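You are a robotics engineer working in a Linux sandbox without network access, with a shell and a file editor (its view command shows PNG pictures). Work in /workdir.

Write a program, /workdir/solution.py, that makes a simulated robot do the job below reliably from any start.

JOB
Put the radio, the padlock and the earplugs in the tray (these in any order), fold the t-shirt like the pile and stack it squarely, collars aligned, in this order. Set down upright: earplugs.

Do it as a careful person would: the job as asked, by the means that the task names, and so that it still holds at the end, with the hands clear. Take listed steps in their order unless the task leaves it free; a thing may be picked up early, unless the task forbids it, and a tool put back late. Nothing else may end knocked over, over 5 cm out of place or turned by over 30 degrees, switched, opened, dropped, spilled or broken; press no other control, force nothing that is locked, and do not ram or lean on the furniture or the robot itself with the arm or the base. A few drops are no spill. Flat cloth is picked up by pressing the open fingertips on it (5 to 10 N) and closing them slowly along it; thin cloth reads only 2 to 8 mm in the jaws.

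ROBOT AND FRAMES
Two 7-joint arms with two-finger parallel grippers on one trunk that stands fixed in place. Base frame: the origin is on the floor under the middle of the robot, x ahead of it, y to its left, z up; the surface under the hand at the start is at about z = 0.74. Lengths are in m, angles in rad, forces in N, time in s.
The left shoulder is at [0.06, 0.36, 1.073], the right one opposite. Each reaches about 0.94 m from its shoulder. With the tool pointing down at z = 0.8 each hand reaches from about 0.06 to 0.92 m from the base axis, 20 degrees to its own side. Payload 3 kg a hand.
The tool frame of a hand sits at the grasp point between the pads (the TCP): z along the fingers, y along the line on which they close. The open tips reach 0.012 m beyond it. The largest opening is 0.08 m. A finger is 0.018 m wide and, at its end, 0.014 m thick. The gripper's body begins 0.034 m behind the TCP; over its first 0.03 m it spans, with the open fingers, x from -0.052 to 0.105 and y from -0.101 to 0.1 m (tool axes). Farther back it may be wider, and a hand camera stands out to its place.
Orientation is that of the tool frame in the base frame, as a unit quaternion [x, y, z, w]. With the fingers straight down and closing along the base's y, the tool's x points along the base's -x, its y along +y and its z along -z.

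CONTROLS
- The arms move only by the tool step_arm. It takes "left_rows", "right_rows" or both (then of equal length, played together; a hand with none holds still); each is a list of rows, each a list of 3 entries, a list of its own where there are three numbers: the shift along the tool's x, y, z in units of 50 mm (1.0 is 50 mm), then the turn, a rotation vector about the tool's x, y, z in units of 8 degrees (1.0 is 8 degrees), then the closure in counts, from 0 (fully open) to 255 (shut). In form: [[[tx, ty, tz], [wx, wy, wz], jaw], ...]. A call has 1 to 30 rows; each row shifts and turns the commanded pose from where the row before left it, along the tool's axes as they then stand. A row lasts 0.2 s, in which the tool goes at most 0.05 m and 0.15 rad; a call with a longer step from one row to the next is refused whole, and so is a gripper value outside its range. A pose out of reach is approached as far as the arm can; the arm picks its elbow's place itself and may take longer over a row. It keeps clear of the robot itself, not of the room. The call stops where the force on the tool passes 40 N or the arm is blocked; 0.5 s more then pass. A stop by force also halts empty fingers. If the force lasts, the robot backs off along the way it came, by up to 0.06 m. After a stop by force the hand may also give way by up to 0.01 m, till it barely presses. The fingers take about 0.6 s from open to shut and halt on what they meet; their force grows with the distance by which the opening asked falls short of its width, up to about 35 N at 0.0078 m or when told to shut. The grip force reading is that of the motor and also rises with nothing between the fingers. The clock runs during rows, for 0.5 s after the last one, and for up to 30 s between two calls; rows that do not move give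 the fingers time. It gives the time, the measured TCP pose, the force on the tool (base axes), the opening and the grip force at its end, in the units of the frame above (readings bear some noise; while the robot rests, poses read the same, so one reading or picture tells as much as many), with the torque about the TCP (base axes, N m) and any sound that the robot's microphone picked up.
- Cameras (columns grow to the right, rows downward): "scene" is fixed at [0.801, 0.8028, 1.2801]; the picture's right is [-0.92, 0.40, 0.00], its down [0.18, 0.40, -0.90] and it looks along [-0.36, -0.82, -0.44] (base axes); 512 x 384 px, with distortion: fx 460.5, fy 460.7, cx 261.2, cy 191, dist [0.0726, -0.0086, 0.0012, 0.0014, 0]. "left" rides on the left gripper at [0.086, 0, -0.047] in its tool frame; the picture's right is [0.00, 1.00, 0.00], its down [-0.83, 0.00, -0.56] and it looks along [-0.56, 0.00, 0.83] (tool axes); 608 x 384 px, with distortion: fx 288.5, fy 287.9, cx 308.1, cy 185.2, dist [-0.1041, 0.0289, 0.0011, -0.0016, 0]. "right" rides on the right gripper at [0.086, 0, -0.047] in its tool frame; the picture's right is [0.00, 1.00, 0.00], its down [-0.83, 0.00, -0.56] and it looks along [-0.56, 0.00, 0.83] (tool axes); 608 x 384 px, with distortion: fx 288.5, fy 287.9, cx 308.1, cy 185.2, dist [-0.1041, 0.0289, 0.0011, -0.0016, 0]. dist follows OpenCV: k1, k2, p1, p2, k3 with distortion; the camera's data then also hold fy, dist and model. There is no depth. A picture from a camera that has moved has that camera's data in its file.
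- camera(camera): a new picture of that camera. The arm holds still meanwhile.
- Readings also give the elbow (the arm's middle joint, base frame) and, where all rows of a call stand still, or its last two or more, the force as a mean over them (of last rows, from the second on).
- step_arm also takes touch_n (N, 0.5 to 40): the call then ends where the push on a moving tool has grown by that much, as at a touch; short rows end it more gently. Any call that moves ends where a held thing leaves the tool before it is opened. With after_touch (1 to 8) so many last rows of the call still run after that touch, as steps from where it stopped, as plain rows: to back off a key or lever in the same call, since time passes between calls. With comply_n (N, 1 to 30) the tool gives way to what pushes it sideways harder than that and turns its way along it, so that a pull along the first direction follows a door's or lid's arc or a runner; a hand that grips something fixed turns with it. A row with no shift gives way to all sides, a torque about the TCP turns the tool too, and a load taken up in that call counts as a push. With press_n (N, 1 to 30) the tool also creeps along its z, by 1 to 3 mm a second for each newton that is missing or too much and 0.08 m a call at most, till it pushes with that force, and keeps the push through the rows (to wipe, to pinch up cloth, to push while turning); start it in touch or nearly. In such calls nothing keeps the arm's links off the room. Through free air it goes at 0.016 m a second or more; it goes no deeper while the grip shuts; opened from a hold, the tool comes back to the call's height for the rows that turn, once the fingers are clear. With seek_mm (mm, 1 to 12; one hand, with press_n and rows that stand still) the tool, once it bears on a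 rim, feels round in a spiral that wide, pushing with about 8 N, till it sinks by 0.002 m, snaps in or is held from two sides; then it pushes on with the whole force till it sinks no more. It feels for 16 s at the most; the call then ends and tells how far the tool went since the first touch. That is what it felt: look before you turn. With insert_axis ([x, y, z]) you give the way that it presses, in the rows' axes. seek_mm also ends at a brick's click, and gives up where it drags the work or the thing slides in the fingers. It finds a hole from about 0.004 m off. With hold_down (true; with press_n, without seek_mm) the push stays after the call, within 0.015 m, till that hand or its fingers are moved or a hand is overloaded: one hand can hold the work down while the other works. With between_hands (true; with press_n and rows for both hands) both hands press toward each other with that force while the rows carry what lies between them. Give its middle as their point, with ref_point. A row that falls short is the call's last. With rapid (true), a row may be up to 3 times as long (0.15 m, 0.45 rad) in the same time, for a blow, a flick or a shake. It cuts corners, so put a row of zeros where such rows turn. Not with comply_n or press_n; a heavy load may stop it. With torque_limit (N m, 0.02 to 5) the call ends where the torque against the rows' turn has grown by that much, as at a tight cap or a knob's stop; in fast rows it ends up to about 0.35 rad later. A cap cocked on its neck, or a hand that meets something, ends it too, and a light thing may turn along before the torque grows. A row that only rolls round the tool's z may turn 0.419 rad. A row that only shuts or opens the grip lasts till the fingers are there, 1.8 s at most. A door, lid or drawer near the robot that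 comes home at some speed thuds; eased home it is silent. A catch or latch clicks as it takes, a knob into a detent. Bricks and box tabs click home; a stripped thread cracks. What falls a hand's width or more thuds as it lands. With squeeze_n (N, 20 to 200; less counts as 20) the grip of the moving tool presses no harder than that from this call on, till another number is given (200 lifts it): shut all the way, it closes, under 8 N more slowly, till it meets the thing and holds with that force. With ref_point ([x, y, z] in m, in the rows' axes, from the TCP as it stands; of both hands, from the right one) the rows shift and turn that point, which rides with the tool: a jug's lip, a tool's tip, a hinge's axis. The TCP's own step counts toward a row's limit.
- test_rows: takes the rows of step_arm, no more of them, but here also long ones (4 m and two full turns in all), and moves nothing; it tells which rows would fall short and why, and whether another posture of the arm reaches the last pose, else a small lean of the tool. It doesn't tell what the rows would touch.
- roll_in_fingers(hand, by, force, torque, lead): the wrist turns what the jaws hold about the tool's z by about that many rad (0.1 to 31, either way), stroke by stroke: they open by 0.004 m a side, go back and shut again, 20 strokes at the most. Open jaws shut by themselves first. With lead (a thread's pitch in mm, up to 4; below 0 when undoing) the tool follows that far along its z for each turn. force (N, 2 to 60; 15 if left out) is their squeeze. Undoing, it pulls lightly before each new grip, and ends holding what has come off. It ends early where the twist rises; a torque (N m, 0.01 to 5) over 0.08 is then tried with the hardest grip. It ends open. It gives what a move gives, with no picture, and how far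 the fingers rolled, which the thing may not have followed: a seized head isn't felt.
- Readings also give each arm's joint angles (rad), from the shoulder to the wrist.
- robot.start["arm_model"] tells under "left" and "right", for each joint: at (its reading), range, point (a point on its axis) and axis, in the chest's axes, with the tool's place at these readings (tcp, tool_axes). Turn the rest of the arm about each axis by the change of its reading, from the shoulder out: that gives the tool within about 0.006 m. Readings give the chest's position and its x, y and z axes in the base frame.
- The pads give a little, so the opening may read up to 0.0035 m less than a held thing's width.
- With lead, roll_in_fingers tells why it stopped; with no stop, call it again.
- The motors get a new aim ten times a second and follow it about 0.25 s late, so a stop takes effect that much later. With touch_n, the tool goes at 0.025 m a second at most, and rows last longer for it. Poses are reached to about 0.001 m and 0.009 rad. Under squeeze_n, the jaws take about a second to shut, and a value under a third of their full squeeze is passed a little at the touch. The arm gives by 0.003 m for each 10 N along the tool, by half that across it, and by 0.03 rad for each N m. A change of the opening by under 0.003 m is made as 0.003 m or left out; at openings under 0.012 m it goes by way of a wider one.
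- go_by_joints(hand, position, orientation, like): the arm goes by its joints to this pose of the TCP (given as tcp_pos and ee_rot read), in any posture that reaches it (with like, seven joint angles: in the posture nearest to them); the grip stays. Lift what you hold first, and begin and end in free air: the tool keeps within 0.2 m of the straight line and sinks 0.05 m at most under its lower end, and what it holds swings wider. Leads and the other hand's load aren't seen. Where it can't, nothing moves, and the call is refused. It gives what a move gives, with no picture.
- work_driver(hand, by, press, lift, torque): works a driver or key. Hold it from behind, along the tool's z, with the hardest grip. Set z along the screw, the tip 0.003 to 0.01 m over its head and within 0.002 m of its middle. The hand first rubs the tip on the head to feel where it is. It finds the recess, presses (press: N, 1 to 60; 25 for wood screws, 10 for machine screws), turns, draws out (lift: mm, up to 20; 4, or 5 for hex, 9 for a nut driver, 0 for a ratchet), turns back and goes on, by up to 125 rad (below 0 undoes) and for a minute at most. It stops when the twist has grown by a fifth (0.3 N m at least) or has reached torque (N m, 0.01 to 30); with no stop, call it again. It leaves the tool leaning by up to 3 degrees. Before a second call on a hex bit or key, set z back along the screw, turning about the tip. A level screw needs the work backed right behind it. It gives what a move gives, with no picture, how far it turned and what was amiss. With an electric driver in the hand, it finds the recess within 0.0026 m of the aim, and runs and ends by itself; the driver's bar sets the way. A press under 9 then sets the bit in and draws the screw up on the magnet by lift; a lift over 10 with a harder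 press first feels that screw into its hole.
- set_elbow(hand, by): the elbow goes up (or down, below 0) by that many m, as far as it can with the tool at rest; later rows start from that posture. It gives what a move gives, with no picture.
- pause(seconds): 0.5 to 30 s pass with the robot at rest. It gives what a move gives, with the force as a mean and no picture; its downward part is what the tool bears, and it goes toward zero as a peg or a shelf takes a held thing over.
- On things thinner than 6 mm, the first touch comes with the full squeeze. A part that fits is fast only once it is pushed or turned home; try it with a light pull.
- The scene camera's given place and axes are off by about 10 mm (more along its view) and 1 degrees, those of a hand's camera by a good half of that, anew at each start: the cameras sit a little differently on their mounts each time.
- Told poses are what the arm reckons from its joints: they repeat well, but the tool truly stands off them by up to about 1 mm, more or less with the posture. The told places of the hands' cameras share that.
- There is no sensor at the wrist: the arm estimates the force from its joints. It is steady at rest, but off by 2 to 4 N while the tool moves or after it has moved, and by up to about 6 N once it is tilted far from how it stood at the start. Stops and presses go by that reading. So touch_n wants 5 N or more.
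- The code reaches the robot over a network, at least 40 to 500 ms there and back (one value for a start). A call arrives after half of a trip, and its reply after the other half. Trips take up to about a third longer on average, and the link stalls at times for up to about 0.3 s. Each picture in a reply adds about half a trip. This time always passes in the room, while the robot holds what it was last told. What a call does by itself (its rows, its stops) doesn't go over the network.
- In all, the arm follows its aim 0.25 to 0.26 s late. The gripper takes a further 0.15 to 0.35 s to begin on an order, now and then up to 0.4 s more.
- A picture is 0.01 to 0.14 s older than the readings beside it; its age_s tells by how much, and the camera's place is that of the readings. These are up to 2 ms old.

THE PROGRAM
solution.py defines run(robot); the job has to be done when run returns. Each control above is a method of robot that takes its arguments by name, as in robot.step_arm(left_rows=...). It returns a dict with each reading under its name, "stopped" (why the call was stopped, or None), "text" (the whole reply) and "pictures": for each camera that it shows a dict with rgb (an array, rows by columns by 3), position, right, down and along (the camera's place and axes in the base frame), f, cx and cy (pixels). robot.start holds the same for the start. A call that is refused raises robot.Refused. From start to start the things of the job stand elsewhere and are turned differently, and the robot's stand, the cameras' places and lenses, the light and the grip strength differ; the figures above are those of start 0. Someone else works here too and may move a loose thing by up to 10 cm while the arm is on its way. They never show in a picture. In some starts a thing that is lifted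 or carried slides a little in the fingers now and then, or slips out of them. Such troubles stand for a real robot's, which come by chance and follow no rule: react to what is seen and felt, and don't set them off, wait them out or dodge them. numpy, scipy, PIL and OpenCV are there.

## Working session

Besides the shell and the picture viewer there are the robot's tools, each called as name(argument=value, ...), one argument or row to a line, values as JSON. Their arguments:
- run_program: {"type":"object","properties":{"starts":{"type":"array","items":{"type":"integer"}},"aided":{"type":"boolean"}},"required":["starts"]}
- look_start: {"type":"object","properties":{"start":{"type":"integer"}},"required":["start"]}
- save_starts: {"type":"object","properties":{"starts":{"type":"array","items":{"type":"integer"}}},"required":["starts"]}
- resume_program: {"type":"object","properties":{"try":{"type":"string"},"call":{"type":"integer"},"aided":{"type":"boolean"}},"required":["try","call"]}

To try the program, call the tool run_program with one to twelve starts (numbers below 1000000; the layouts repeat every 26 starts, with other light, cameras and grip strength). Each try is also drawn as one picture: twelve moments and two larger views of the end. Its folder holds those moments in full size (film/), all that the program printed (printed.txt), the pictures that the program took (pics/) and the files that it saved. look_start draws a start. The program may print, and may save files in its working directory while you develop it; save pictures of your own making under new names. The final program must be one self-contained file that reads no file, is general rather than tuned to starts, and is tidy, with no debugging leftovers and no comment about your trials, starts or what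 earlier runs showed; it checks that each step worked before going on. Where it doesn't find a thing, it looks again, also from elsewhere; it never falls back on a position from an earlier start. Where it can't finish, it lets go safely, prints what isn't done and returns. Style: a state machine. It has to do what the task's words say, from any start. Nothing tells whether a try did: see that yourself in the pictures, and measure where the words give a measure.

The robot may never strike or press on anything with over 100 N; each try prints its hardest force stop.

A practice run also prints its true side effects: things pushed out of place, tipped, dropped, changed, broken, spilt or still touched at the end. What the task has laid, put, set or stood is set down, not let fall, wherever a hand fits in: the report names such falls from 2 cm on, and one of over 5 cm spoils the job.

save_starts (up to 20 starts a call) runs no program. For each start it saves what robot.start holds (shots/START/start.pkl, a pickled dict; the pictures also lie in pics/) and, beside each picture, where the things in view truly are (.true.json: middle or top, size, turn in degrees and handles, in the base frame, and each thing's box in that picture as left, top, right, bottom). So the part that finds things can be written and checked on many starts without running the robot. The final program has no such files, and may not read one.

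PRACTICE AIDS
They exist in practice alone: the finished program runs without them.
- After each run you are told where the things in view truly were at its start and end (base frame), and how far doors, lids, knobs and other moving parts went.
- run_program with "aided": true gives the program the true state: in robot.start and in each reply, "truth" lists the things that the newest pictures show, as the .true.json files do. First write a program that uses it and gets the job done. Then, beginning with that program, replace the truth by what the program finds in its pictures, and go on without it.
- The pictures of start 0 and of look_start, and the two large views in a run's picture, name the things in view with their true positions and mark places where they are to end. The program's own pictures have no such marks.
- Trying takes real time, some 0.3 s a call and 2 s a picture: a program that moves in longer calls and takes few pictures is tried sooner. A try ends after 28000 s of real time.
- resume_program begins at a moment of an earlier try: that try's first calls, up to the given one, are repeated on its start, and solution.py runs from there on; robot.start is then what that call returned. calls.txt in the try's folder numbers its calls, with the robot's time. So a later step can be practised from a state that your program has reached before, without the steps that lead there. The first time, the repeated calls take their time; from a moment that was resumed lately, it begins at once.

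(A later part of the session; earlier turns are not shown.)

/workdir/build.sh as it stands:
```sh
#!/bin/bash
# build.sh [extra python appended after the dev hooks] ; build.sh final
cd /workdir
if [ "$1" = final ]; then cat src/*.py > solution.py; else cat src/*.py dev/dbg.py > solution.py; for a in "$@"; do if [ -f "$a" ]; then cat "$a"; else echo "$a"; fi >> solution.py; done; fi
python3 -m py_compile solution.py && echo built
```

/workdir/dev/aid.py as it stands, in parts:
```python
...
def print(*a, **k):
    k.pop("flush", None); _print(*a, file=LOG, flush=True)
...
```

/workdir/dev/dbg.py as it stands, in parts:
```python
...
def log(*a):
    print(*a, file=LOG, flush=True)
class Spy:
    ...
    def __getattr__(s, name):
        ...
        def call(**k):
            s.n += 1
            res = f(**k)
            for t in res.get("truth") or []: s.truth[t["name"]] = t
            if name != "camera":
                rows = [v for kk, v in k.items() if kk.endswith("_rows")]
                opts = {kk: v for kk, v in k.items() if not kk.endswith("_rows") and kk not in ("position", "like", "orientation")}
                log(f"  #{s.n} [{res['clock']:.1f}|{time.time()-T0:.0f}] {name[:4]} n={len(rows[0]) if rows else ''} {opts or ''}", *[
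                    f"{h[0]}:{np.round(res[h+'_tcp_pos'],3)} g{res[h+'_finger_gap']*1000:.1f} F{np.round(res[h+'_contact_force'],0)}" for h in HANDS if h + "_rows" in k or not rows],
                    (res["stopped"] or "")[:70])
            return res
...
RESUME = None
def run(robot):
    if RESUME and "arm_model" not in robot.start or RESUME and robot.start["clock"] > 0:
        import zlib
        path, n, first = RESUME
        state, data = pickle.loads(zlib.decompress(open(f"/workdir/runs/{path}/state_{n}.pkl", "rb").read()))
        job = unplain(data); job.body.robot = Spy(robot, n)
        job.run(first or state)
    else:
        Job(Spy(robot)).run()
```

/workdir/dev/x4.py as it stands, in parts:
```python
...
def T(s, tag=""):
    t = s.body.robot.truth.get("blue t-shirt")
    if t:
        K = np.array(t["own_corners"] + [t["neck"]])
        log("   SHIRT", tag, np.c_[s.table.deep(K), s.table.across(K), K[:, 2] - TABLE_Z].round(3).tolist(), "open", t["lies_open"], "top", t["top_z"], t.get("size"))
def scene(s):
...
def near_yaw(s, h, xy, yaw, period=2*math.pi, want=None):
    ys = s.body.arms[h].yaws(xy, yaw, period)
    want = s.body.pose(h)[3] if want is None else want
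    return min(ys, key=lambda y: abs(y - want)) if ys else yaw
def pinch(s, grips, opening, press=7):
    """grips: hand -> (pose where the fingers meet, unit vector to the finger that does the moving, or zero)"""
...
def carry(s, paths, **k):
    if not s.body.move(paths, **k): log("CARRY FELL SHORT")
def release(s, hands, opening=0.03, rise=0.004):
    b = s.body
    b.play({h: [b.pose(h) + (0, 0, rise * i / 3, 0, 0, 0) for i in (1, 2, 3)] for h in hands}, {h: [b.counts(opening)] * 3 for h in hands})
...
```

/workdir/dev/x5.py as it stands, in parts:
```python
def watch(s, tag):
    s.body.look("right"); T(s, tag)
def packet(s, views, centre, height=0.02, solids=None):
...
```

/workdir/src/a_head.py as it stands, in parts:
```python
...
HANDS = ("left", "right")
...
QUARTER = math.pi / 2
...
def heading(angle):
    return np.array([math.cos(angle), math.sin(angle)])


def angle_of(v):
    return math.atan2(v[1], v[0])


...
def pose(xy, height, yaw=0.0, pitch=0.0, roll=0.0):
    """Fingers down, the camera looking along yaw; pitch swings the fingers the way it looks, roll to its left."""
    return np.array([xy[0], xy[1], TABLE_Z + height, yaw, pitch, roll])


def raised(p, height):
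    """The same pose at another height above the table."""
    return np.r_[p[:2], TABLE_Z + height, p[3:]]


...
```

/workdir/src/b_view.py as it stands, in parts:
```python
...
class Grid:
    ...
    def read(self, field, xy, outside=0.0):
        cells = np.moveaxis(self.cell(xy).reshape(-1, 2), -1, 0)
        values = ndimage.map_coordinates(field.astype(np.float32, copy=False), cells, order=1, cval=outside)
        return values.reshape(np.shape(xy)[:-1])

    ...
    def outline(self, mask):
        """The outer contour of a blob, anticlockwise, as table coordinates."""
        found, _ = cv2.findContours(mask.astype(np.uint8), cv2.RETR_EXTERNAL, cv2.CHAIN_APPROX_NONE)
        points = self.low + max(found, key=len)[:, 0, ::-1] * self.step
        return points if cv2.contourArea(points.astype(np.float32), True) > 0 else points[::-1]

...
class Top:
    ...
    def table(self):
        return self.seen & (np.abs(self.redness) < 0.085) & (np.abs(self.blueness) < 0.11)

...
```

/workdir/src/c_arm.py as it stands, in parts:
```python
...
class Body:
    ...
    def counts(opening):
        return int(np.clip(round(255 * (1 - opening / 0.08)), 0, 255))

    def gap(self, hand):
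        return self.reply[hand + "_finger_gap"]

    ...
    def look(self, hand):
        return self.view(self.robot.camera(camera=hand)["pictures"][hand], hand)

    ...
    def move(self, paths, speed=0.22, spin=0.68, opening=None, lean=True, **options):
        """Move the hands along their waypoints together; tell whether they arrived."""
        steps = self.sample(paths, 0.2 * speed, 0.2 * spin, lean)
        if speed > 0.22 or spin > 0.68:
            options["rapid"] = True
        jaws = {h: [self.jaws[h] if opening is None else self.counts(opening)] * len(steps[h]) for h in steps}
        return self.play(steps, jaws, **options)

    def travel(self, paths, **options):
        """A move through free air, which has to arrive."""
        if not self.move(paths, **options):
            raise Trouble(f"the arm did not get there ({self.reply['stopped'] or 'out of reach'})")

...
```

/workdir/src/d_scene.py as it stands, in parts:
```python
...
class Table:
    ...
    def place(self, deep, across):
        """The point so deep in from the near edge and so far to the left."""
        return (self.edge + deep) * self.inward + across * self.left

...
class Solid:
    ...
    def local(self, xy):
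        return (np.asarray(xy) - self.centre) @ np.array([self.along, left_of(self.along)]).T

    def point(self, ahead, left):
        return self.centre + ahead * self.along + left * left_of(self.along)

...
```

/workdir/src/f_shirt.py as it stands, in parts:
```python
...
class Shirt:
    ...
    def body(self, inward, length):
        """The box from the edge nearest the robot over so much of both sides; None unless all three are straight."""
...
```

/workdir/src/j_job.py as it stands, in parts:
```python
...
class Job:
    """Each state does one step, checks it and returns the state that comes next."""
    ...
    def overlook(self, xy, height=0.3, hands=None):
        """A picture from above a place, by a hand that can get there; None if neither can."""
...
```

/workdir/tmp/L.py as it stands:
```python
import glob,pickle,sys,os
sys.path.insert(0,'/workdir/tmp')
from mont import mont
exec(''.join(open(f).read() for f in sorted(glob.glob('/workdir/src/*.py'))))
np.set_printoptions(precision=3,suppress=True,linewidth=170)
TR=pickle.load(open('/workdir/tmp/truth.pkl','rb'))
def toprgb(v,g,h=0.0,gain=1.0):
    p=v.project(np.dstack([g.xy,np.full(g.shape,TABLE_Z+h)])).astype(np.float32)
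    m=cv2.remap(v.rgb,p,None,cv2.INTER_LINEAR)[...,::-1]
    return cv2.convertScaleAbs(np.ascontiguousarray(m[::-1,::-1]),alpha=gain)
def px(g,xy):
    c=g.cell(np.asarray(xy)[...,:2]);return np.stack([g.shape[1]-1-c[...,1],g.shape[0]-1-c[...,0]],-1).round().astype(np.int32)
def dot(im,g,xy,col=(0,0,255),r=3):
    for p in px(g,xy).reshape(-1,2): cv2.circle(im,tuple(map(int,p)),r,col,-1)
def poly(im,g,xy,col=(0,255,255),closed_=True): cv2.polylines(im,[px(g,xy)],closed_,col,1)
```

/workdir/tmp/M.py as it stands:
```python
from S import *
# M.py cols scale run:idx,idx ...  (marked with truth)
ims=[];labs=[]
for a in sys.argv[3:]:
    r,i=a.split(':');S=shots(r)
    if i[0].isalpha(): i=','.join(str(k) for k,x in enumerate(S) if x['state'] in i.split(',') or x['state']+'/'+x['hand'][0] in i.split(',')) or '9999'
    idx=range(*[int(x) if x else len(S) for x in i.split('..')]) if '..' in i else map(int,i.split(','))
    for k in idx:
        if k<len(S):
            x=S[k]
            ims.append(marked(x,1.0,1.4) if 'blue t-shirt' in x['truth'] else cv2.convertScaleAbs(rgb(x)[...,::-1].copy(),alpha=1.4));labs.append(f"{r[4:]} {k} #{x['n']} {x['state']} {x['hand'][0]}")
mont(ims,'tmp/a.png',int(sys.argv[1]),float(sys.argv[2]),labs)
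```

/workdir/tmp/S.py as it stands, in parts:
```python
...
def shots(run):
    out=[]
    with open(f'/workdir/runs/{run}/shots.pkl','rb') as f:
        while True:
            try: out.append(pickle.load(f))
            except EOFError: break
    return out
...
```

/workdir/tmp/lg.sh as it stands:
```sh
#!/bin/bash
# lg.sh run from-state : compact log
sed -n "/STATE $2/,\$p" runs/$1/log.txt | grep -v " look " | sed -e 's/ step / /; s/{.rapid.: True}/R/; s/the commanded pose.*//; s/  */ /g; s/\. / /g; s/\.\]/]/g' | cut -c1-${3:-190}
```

```bash
cd /workdir; export PYTHONPATH=$PYTHONPATH:tmp; tmp/lg.sh 012_start12 half 320;  python3 tmp/M.py 3 1.0 012_start12:2..
```

```text
STATE half after #110 cpu 0.7
 #111 [228.6|23] n=3 l:[0.429 0.034 0.869] g29.9 F[-0 0 -0] r:[ 0.759 -0.016 0.87 ] g30.4 F[ 0 0 -1] 
 #112 [231.8|28] n=11 R l:[0.56 0.172 1.16 ] g79.9 F[-1 1 -1] r:[ 0.561 -0.168 1.161] g79.9 F[0 1 0] 
 SHIRT strip [[0.15, -0.05, 0.024], [0.177, 0.04, 0.025], [0.541, 0.105, 0.022], [0.488, -0.08, 0.022], [0.614, 0.003, 0.003]] open 0.53 top 0.778 None
 #115 [235.3|34] n=7 R l:[0.829 0.078 0.802] g30.6 F[-0 1 0] r:[ 0.826 -0.077 0.802] g29.9 F[0 0 0] 
 #116 [236.5|39] n=2 l:[0.83 0.079 0.763] g30.2 F[-0 -1 5] r:[ 0.825 -0.076 0.763] g29.5 F[-1 0 5] 
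 #117 [239.6|61] n=11 {'press_n': 7} l:[0.817 0.079 0.76 ] g2.3 F[1 1 7] r:[ 0.811 -0.076 0.761] g2.5 F[ 0 -1 6] 
 #118 [244.4|99] n=20 l:[0.411 0.094 0.771] g2.3 F[-2 0 -0] r:[ 0.408 -0.07 0.771] g2.3 F[1 1 3] 
 SHIRT down [[0.154, -0.049, 0.023], [0.18, 0.035, 0.02], [0.251, 0.105, 0.011], [0.299, -0.07, 0.014], [0.198, 0.007, 0.033]] open 0.27 top 0.785 None
 #120 [247.1|122] n=3 l:[0.412 0.094 0.776] g30.4 F[ 0 0 -1] r:[ 0.408 -0.07 0.774] g30.4 F[-1 0 -1] 
STATE stack after #120 cpu 1.1
 #121 [248.7|136] n=3 l:[0.411 0.094 0.87 ] g30.4 F[ 0 2 -2] r:[ 0.409 -0.071 0.869] g30.4 F[-2 -0 -0] 
 #122 [251.7|144] n=6 R l:[0.559 0.171 1.161] g79.9 F[-1 1 -2] r:[ 0.562 -0.168 1.159] g79.9 F[-0 0 0] 
 SHIRT half [[0.155, -0.047, 0.026], [0.18, 0.031, 0.024], [0.253, 0.102, 0.012], [0.301, -0.07, 0.013], [0.193, 0.01, 0.034]] open 0.26 top 0.804 None
truth {'name': 'blue t-shirt', 'centre': [0.503, 0.007, 0.756], 'corners': [[0.386, -0.067, 0.743], [0.592, -0.118, 0.752], [0.604, 0.111, 0.763], [0.407, 0.108, 0.766]], 'top_z': 0.804, 'own_corners': [[0.395, -0.045, 0.766], [0.42, 0.033, 0.764], [0.492, 0.104, 0.752], [0.541, -0.068, 0.753]], 'lies_open': 0.26, 'nec
 #125 [254.6|150] n=4 R r:[ 0.32 -0.169 1.099] g79.9 F[ 0 -0 -0] 
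packet [0.497 0.005] [0.254 0.225] 1.5323537296176573 [0.495 0.005] [0.551 0.014]
 #127 [258.1|153] n=6 R l:[0.497 0.006 0.8 ] g79.9 F[ 1 0 -1] 
 #128 [259.3|160] n=2 l:[0.497 0.005 0.763] g79.9 F[0 2 2] 
 #129 [265.3|222] n=26 {'press_n': 4} l:[0.497 0.004 0.761] g79.9 F[-0 1 5] 
 #130 [266.9|234] n=3 l:[0.496 0.005 0.868] g79.9 F[-1 1 -3] 
 #131 [268.5|242] n=4 R l:[0.499 0.054 1.039] g79.9 F[ 1 -0 -2] 
packet [0.501 0.006] [0.242 0.239] 1.681453782657213 [0.491 0.002] [ 0.444 -0.012]
 SHIRT turned [[0.352, 0.063, 0.021], [0.335, -0.014, 0.021], [0.277, -0.099, 0.013], [0.202, 0.068, 0.012], [0.371, 0.011, 0.007]] open 0.28 top 0.781 None
 #134 [271.5|248] n=4 R l:[0.496 0.047 0.801] g79.9 F[-1 1 -2] 
 #135 [272.7|254] n=2 l:[0.496 0.046 0.763] g79.9 F[-1 1 4] 
 #136 [276.1|286] n=13 {'press_n': 4} l:[0.398 0.272 0.763] g79.9 F[ 1 -1 5] 
 #137 [278.4|298] n=3 l:[0.397 0.272 0.868] g79.9 F[ 0 1 -0] 
 #138 [279.8|299] n=3 R l:[0.428 0.314 1.041] g79.9 F[ 0 1 -3] 
packet [0.399 0.23 ] [0.253 0.237] 1.6319443238627978 [0.39 0.223] [0.341 0.215]
 SHIRT slid [[0.257, 0.278, 0.019], [0.233, 0.203, 0.021], [0.167, 0.123, 0.013], [0.108, 0.298, 0.011], [0.27, 0.225, 0.005]] open 0.28 top 0.781 None
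 #140 [282.4|303] n=4 R l:[0.486 0.302 0.8 ] g40.0 F[ 0 2 -1] 
 #141 [283.6|308] n=2 l:[0.486 0.301 0.761] g39.8 F[1 2 5] 
 #142 [286.7|334] n=11 {'press_n': 8} l:[0.474 0.288 0.761] g4.7 F[2 2 8] 
 #143 [287.9|345] n=2 R r:[ 0.39 -0.049 1.1 ] g79.9 F[-1 -0 -1] 
 #144 [289.3|357] n=3 l:[0.482 0.297 0.807] g4.5 F[ 0 2 -2] 
 #145 [291.3|372] n=6 l:[0.553 0.378 0.826] g4.5 F[-1 -0 -1] 
 SHIRT 0.4 [[0.334, 0.358, 0.06], [0.312, 0.299, 0.025], [0.251, 0.214, 0.013], [0.192, 0.377, 0.014], [0.352, 0.32, 0.034]] open 0.27 top 0.833 None
 #147 [293.7|393] n=5 l:[0.612 0.447 0.82 ] g4.5 F[-2 -0 -0] 
 SHIRT 0.7 [[0.392, 0.423, 0.056], [0.367, 0.35, 0.046], [0.308, 0.276, 0.011], [0.239, 0.428, 0.047], [0.408, 0.378, 0.047]] open 0.26 top 0.827 None
 #149 [296.1|420] n=5 l:[0.671 0.515 0.812] g4.7 F[-2 -0 -0] 
 SHIRT 1.0 [[0.45, 0.489, 0.051], [0.422, 0.412, 0.058], [0.358, 0.342, 0.009], [0.295, 0.489, 0.057], [0.461, 0.44, 0.047]] open 0.26 top 0.82 None
 #151 [298.1|437] n=3 l:[0.671 0.516 0.816] g39.4 F[ 1 -0 -1] 
 #152 [300.1|448] n=6 l:[0.671 0.516 0.94 ] g39.6 F[-2 1 -1] 
 #153 [305.0|452] go_b n= {'hand': 'left'} l:[0.602 0.454 1.07 ] g39.6 F[ 1 2 -1] r:[ 0.39 -0.048 1.101] g79.9 F[ 0 -0 -0] 
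 SHIRT end [[0.448, 0.487, 0.052], [0.421, 0.409, 0.059], [0.358, 0.341, 0.008], [0.292, 0.487, 0.057], [0.46, 0.438, 0.044]] open 0.26 top 0.818 None
{'name': 'blue t-shirt', 'centre': [0.577, 0.432, 0.781], 'corners': [[0.482, 0.531, 0.77], [0.485, 0.328, 0.758], [0.702, 0.355, 0.772], [0.684, 0.525, 0.806]], 'top_z': 0.818, 'own_corners': [[0.686, 0.49, 0.792], [0.659, 0.412, 0.799], [0.596, 0.344, 0.748], [0.53, 0.489, 0.797]], 'lies_open': 0.26, 'neck': [0.698, 
```

View /workdir/tmp/a.png

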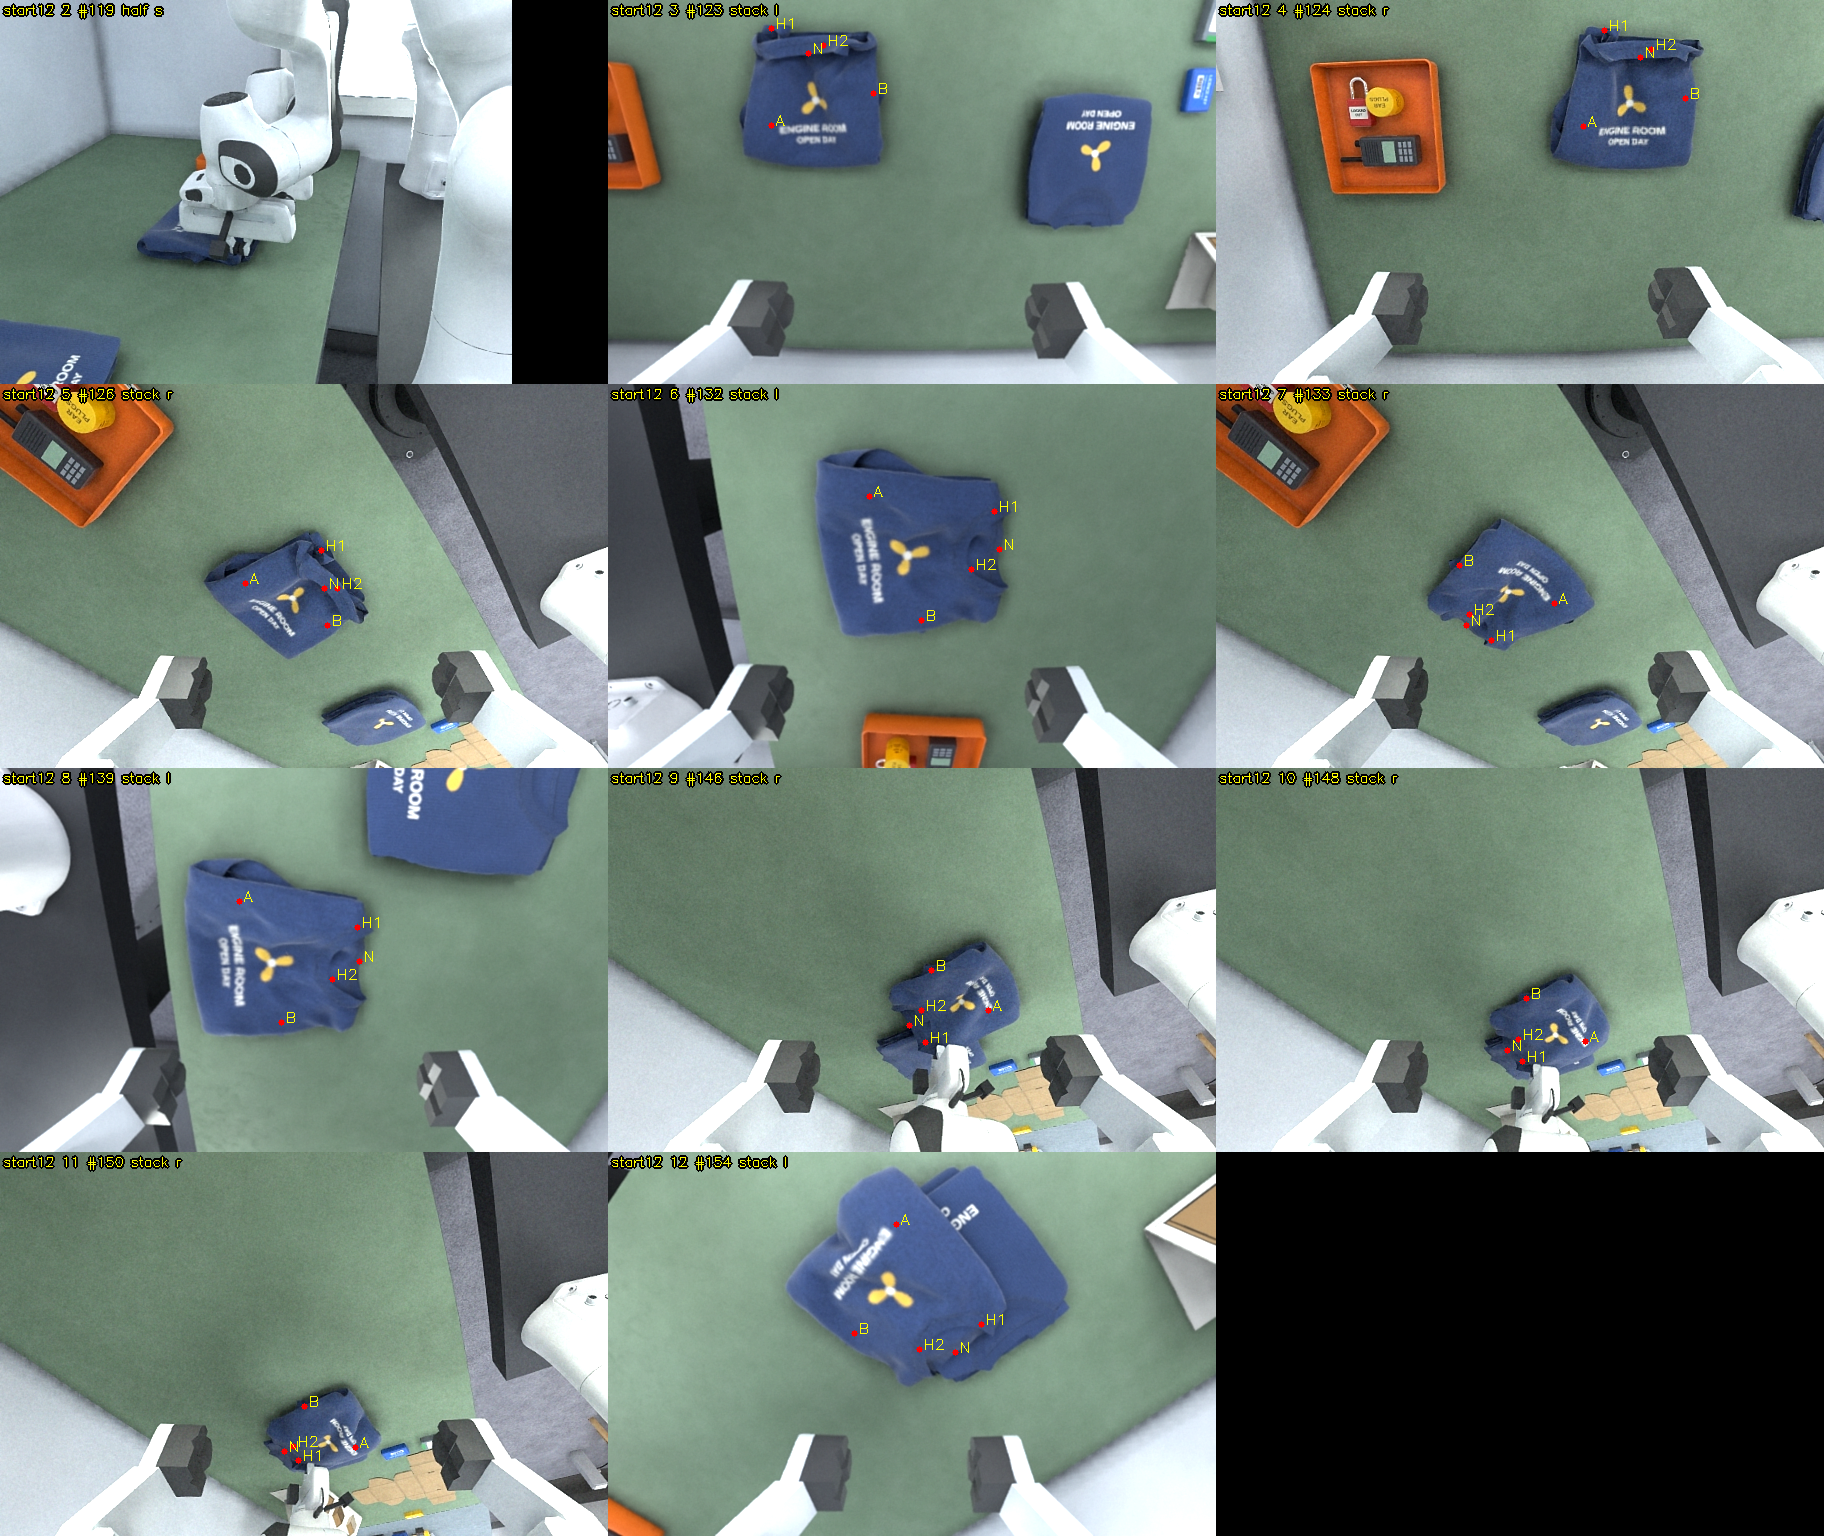

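```bash
cd /workdir && export PYTHONPATH=$PYTHONPATH:tmp; python3 - <<'EOF'
from S import *
for x in shots('012_start12')[6:]:
    print(x['n'],[(k,t.get('centre'),t.get('size'),t.get('yaw_deg',t.get('turn_deg'))) for k,t in x['truth'].items() if 'folded' in k])
print([t for k,t in x['truth'].items() if 'folded' in k])
print(x['truth']['blue t-shirt'])
import json
print([t for t in json.load(open('shots/12/pics/000_left.true.json')) if 'shirt' in t['name']] if os.path.exists('shots/12/pics/000_left.true.json') else os.listdir('shots/12'))
EOF
```

```text
132 [('folded blue t-shirt', [0.61, 0.471, 0.75], [0.215, 0.244, 0.021], None)]
133 [('folded blue t-shirt', [0.61, 0.471, 0.75], [0.215, 0.244, 0.021], None)]
139 [('folded blue t-shirt', [0.61, 0.471, 0.75], [0.215, 0.244, 0.021], None)]
146 [('folded blue t-shirt', [0.61, 0.471, 0.75], [0.215, 0.244, 0.021], None)]
148 [('folded blue t-shirt', [0.61, 0.471, 0.75], [0.215, 0.244, 0.021], None)]
150 [('folded blue t-shirt', [0.628, 0.49, 0.75], [0.215, 0.244, 0.021], None)]
154 [('folded blue t-shirt', [0.628, 0.49, 0.75], [0.215, 0.244, 0.021], None)]
[{'name': 'folded blue t-shirt', 'centre': [0.628, 0.49, 0.75], 'size': [0.215, 0.244, 0.021], 'yaw': -92.0, 'tilt': 0, 'foot_top_z': [0.738, 0.762]}]
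{'name': 'blue t-shirt', 'centre': [0.577, 0.432, 0.781], 'corners': [[0.482, 0.531, 0.77], [0.485, 0.328, 0.758], [0.702, 0.355, 0.772], [0.684, 0.525, 0.806]], 'top_z': 0.818, 'own_corners': [[0.686, 0.49, 0.792], [0.659, 0.412, 0.799], [0.596, 0.344, 0.748], [0.53, 0.489, 0.797]], 'lies_open': 0.26, 'neck': [0.698, 0.441, 0.784]}Traceback (most recent call last):
  File "<stdin>", line 7, in <module>
TypeError: string indices must be integers, not 'str'
```

View /workdir/runs/012_start12/film.png

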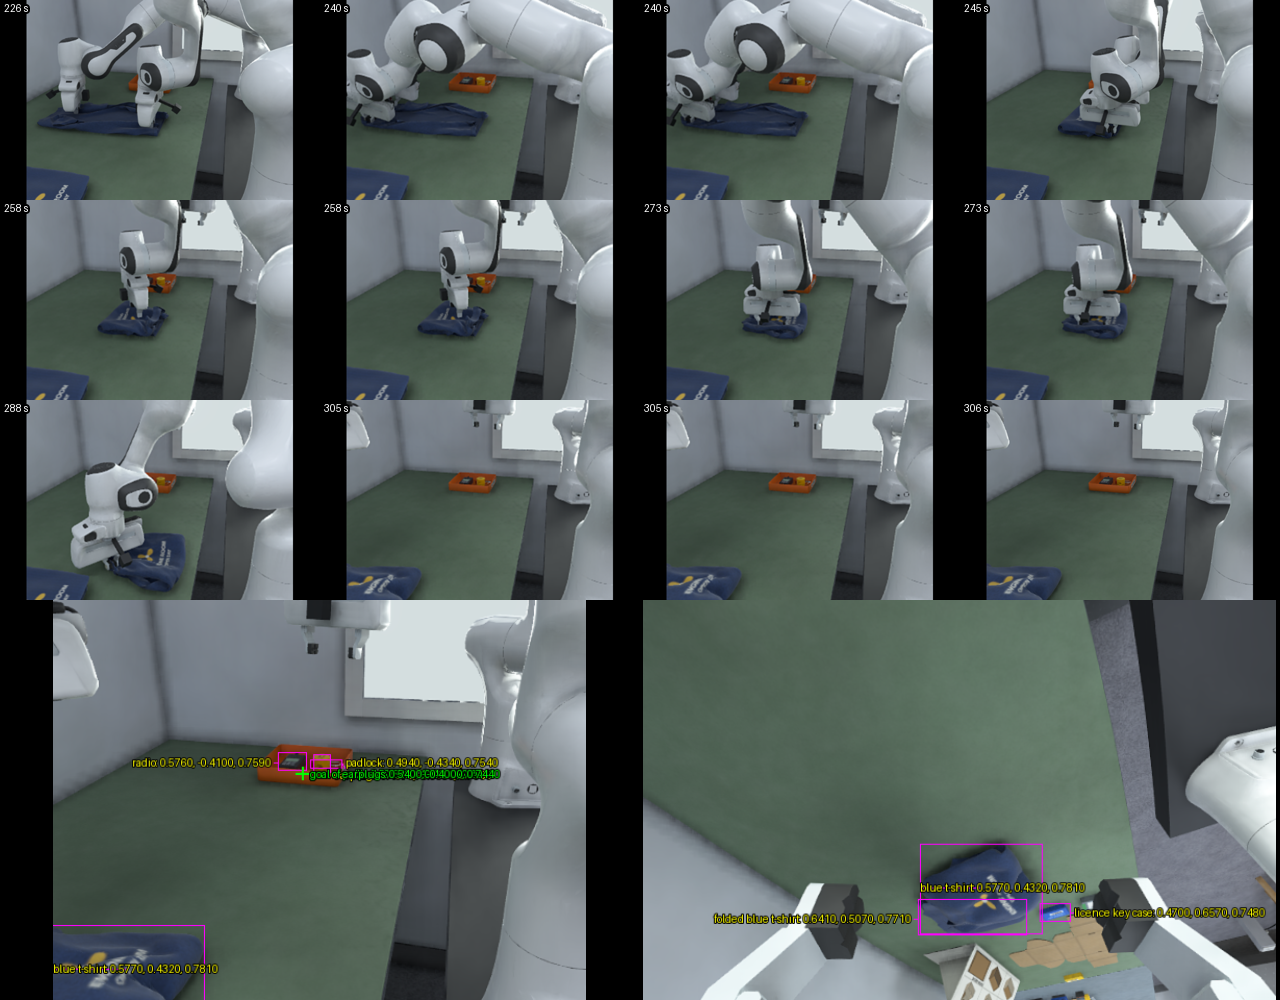

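```bash
cd /workdir && python3 - <<'EOF'
import re
s=open('dev/dbg.py').read()
s=s.replace("""            for t in res.get("truth") or []: s.truth[t["name"]] = t
""","""            for t in res.get("truth") or []: s.truth[t["name"] + (" low" if t["name"].startswith("folded") and t["centre"][2] < 0.76 else "")] = t
""")
s=s.replace("""        path, n, first = RESUME
""","""        path, n, first = RESUME[:3]
""")
s=s.replace("""job.body.robot = Spy(robot, n)
""","""job.body.robot = Spy(robot, RESUME[3] if len(RESUME) > 3 else n)
        if len(RESUME) > 3:
            job.body.reply = robot.start; job.body.jaws = {h: 255 if job.body.gap(h) < 0.01 else job.body.counts(job.body.gap(h)) for h in HANDS}
""")
open('dev/dbg.py','w').write(s)
s=open('dev/x4.py').read()
s=s.replace(""""top", t["top_z"], t.get("size"))""",""""top", t["top_z"], "c", t["centre"][:2], "PILE", [(x["centre"][:2], x["yaw"]) for k, x in sorted(s.body.robot.truth.items()) if k.startswith("folded")])""")
open('dev/x4.py','w').write(s)
EOF
cat > dev/x6.py <<'EOF'

def drag(s):
    b = s.body; u, v, Y = s.table.inward, s.table.left, s.table.yaw; p = s.pile
    sh, box = s.packet([b.look("left")], p.point(-0.2, -0.225)); T(s, "slid")
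    d = heading(box.angle + 0.78)
    C = sh.outline[np.argmax(sh.outline @ d)]
    y = s.near_yaw("left", C, angle_of(d) + QUARTER, math.pi, Y - 0.8)
    S = C - 0.035 * d
    b.travel({"right": [pose(s.table.place(0.15, -0.05), 0.36, Y + 1.1, 0.1)]}, speed=0.4, spin=1.5)
    s.pinch({"left": (pose(S, 0.017, y), d)}, 0.04, press=8)
    G = p.point(*box.local(S)) + 0.02 * d
    for leg in LEGS:
        s.carry({"left": [pose(S + f * (G - S), h, y) for f, h in leg[1:]]}, speed=leg[0])
        watch(s, leg[-1])
    s.release(["left"], 0.04)
    h = b.pose("left")
    b.move({"left": [raised(h, 0.2)]}, speed=0.2)
    s.overlook(p.centre, 0.33, ["left"]); T(s, "end"); log(b.robot.truth.get("blue t-shirt"))
    return "finish"
Job.drag = drag
LEGS = [(0.15, (0.05, 0.08), (0.4, 0.15)), (0.15, (0.65, 0.18)), (0.15, (0.83, 0.18)), (0.15, (0.93, 0.13), (1.0, 0.072))]
EOF
./build.sh dev/x4.py dev/x5.py dev/x6.py 'RESUME=("012_start12", 120, "drag", 138)'; tail -3 runs/012_start12/calls.txt
```

```text
built
152 300.1 s step_arm
153 305.0 s go_by_joints
154 305.4 s camera
```

resume_program(
  try="012_start12",
  call=138,
  aided=true,
)

```text
start 12: the program ran to its end; ended at 306 s after 17 calls; force stops 0; side effects: none; picture: runs/013_start12/film.png
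truly, at the start (base frame, m): radio middle [0.348, -0.288, 0.755], turned 147.0 degrees; shirt tray top [0.54, -0.4, 0.744], turned -90.0 degrees; padlock middle [0.351, -0.09, 0.75], turned 116.0 degrees; earplugs middle [0.404, 0.324, 0.762], turned -136.0 degrees; blue t-shirt middle [0.484, 0.048, 0.77], its own corners (two of the hem, then the upper outer ends) [[0.407, 0.071, 0.742], [0.472, 0.02, 0.744], [0.47, -0.037, 0.741], [0.432, 0.139, 0.741]], the middle of its top edge [0.583, 0.02, 0.749], 18% lying open; tray middle [0.54, -0.4, 0.76], turned -90.0 degrees; folded blue t-shirt middle [0.601, 0.466, 0.771], turned -88.0 degrees; folded blue t-shirt middle [0.61, 0.471, 0.75], turned -90.0 degrees
truly, at the end (base frame, m): radio middle [0.576, -0.41, 0.759], turned -180.0 degrees; shirt tray top [0.54, -0.4, 0.744], turned -90.0 degrees; padlock middle [0.494, -0.434, 0.754], turned 89.0 degrees; earplugs middle [0.497, -0.386, 0.766], turned -91.0 degrees; blue t-shirt middle [0.596, 0.435, 0.794], its own corners (two of the hem, then the upper outer ends) [[0.705, 0.506, 0.793], [0.674, 0.413, 0.804], [0.619, 0.346, 0.765], [0.556, 0.494, 0.796]], the middle of its top edge [0.715, 0.457, 0.784], 28% lying open; folded blue t-shirt middle [0.601, 0.466, 0.771], turned -88.0 degrees; folded blue t-shirt middle [0.61, 0.471, 0.75], turned -90.0 degrees; licence key case middle [0.47, 0.657, 0.748], turned 3.0 degrees
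truly, parts that move: brown mailer right inner wall turns from 90 (shut) to 0 (open) degrees: -0 at the start, -0 to -0 on the way, -0 at the end; brown mailer right wall top turns from 90 (shut) to 0 (open) degrees: -0 at the start, -0 to -0 on the way, -0 at the end; brown mailer right lid wing turns from 90 (shut) to 0 (open) degrees: 0 at the start, 0 to 0 on the way, 0 at the end; brown mailer right back ear turns from 90 (shut) to 0 (open) degrees: 0 at the start, 0 to 0 on the way, 0 at the end; brown mailer right outer wall turns from 90 (shut) to 0 (open) degrees: -0 at the start, -0 to -0 on the way, -0 at the end; brown mailer tuck flap turns from 90 (shut) to 0 (open) degrees: -0 at the start, -0 to -0 on the way, -0 at the end; brown mailer lid turns from 90 (shut) to 0 (open) degrees: -0 at the start, -0 to -0 on the way, -0 at the end
Not done: the t-shirt not folded and stacked
```

```bash
cd /workdir; export PYTHONPATH=$PYTHONPATH:tmp; tmp/lg.sh 013_start12 drag 320;  python3 tmp/M.py 3 1.0 013_start12:0..
```

```text
STATE drag after #138 cpu 0.7
packet [0.399 0.23 ] [0.253 0.237] 1.6319443197016086 [0.39 0.224] [0.341 0.215]
 SHIRT slid [[0.257, 0.278, 0.019], [0.233, 0.203, 0.021], [0.167, 0.123, 0.013], [0.108, 0.298, 0.011], [0.27, 0.225, 0.005]] open 0.28 top 0.781 c [0.389, 0.224] PILE [([0.601, 0.466], -88.0), ([0.61, 0.471], -90.0)]
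 #140 [282.5|260] n=2 R r:[ 0.39 -0.049 1.101] g79.9 F[ 0 0 -2] 
 #141 [284.6|262] n=4 R l:[0.486 0.302 0.801] g40.0 F[0 0 0] 
 #142 [285.8|266] n=2 l:[0.487 0.302 0.762] g40.0 F[-1 1 4] 
 #143 [288.8|285] n=11 {'press_n': 8} l:[0.474 0.288 0.761] g4.7 F[1 3 9] 
 #144 [291.2|299] n=8 l:[0.557 0.382 0.888] g4.5 F[ 0 0 -2] 
 SHIRT (0.4, 0.15) [[0.342, 0.365, 0.124], [0.337, 0.333, 0.049], [0.291, 0.26, 0.011], [0.227, 0.404, 0.031], [0.37, 0.346, 0.09]] open 0.22 top 0.896 c [0.499, 0.343] PILE [([0.601, 0.466], -88.0), ([0.61, 0.471], -90.0)]
 #146 [293.1|315] n=3 l:[0.61 0.444 0.921] g4.5 F[-0 -0 -1] 
 SHIRT (0.65, 0.18) [[0.395, 0.426, 0.157], [0.389, 0.371, 0.083], [0.344, 0.318, 0.005], [0.276, 0.455, 0.065], [0.42, 0.403, 0.122]] open 0.22 top 0.928 c [0.551, 0.394] PILE [([0.601, 0.466], -88.0), ([0.61, 0.471], -90.0)]
 #148 [294.9|330] n=2 l:[0.649 0.488 0.92 ] g4.5 F[ 0 1 -2] 
 SHIRT (0.83, 0.18) [[0.434, 0.47, 0.155], [0.422, 0.404, 0.089], [0.373, 0.341, 0.022], [0.312, 0.486, 0.067], [0.454, 0.442, 0.121]] open 0.24 top 0.927 c [0.582, 0.424] PILE [([0.601, 0.466], -88.0), ([0.61, 0.471], -90.0)]
 #150 [297.2|352] n=5 l:[0.685 0.53 0.811] g4.7 F[-0 0 -0] 
 SHIRT (1.0, 0.072) [[0.468, 0.508, 0.05], [0.438, 0.416, 0.066], [0.38, 0.342, 0.031], [0.32, 0.494, 0.056], [0.478, 0.46, 0.045]] open 0.27 top 0.825 c [0.598, 0.439] PILE [([0.601, 0.466], -88.0), ([0.61, 0.471], -90.0)]
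 #152 [299.2|371] n=3 l:[0.685 0.53 0.816] g39.4 F[ 1 2 -1] 
 #153 [300.8|380] n=4 l:[0.685 0.53 0.94 ] g39.6 F[ 2 1 -2] 
 #154 [305.8|385] go_b n= {'hand': 'left'} l:[0.602 0.454 1.07 ] g39.6 F[-0 1 -1] r:[ 0.39 -0.048 1.101] g79.9 F[ 0 0 -1] 
 SHIRT end [[0.467, 0.503, 0.053], [0.436, 0.41, 0.064], [0.381, 0.343, 0.025], [0.318, 0.492, 0.056], [0.477, 0.454, 0.044]] open 0.28 top 0.822 c [0.596, 0.435] PILE [([0.601, 0.466], -88.0), ([0.61, 0.471], -90.0)]
{'name': 'blue t-shirt', 'centre': [0.596, 0.435, 0.794], 'corners': [[0.493, 0.536, 0.789], [0.507, 0.319, 0.784], [0.726, 0.368, 0.789], [0.697, 0.537, 0.81]], 'top_z': 0.822, 'own_corners': [[0.705, 0.506, 0.793], [0.674, 0.413, 0.804], [0.619, 0.346, 0.765], [0.556, 0.494, 0.796]], 'lies_open': 0.28, 'neck': [0.715
```

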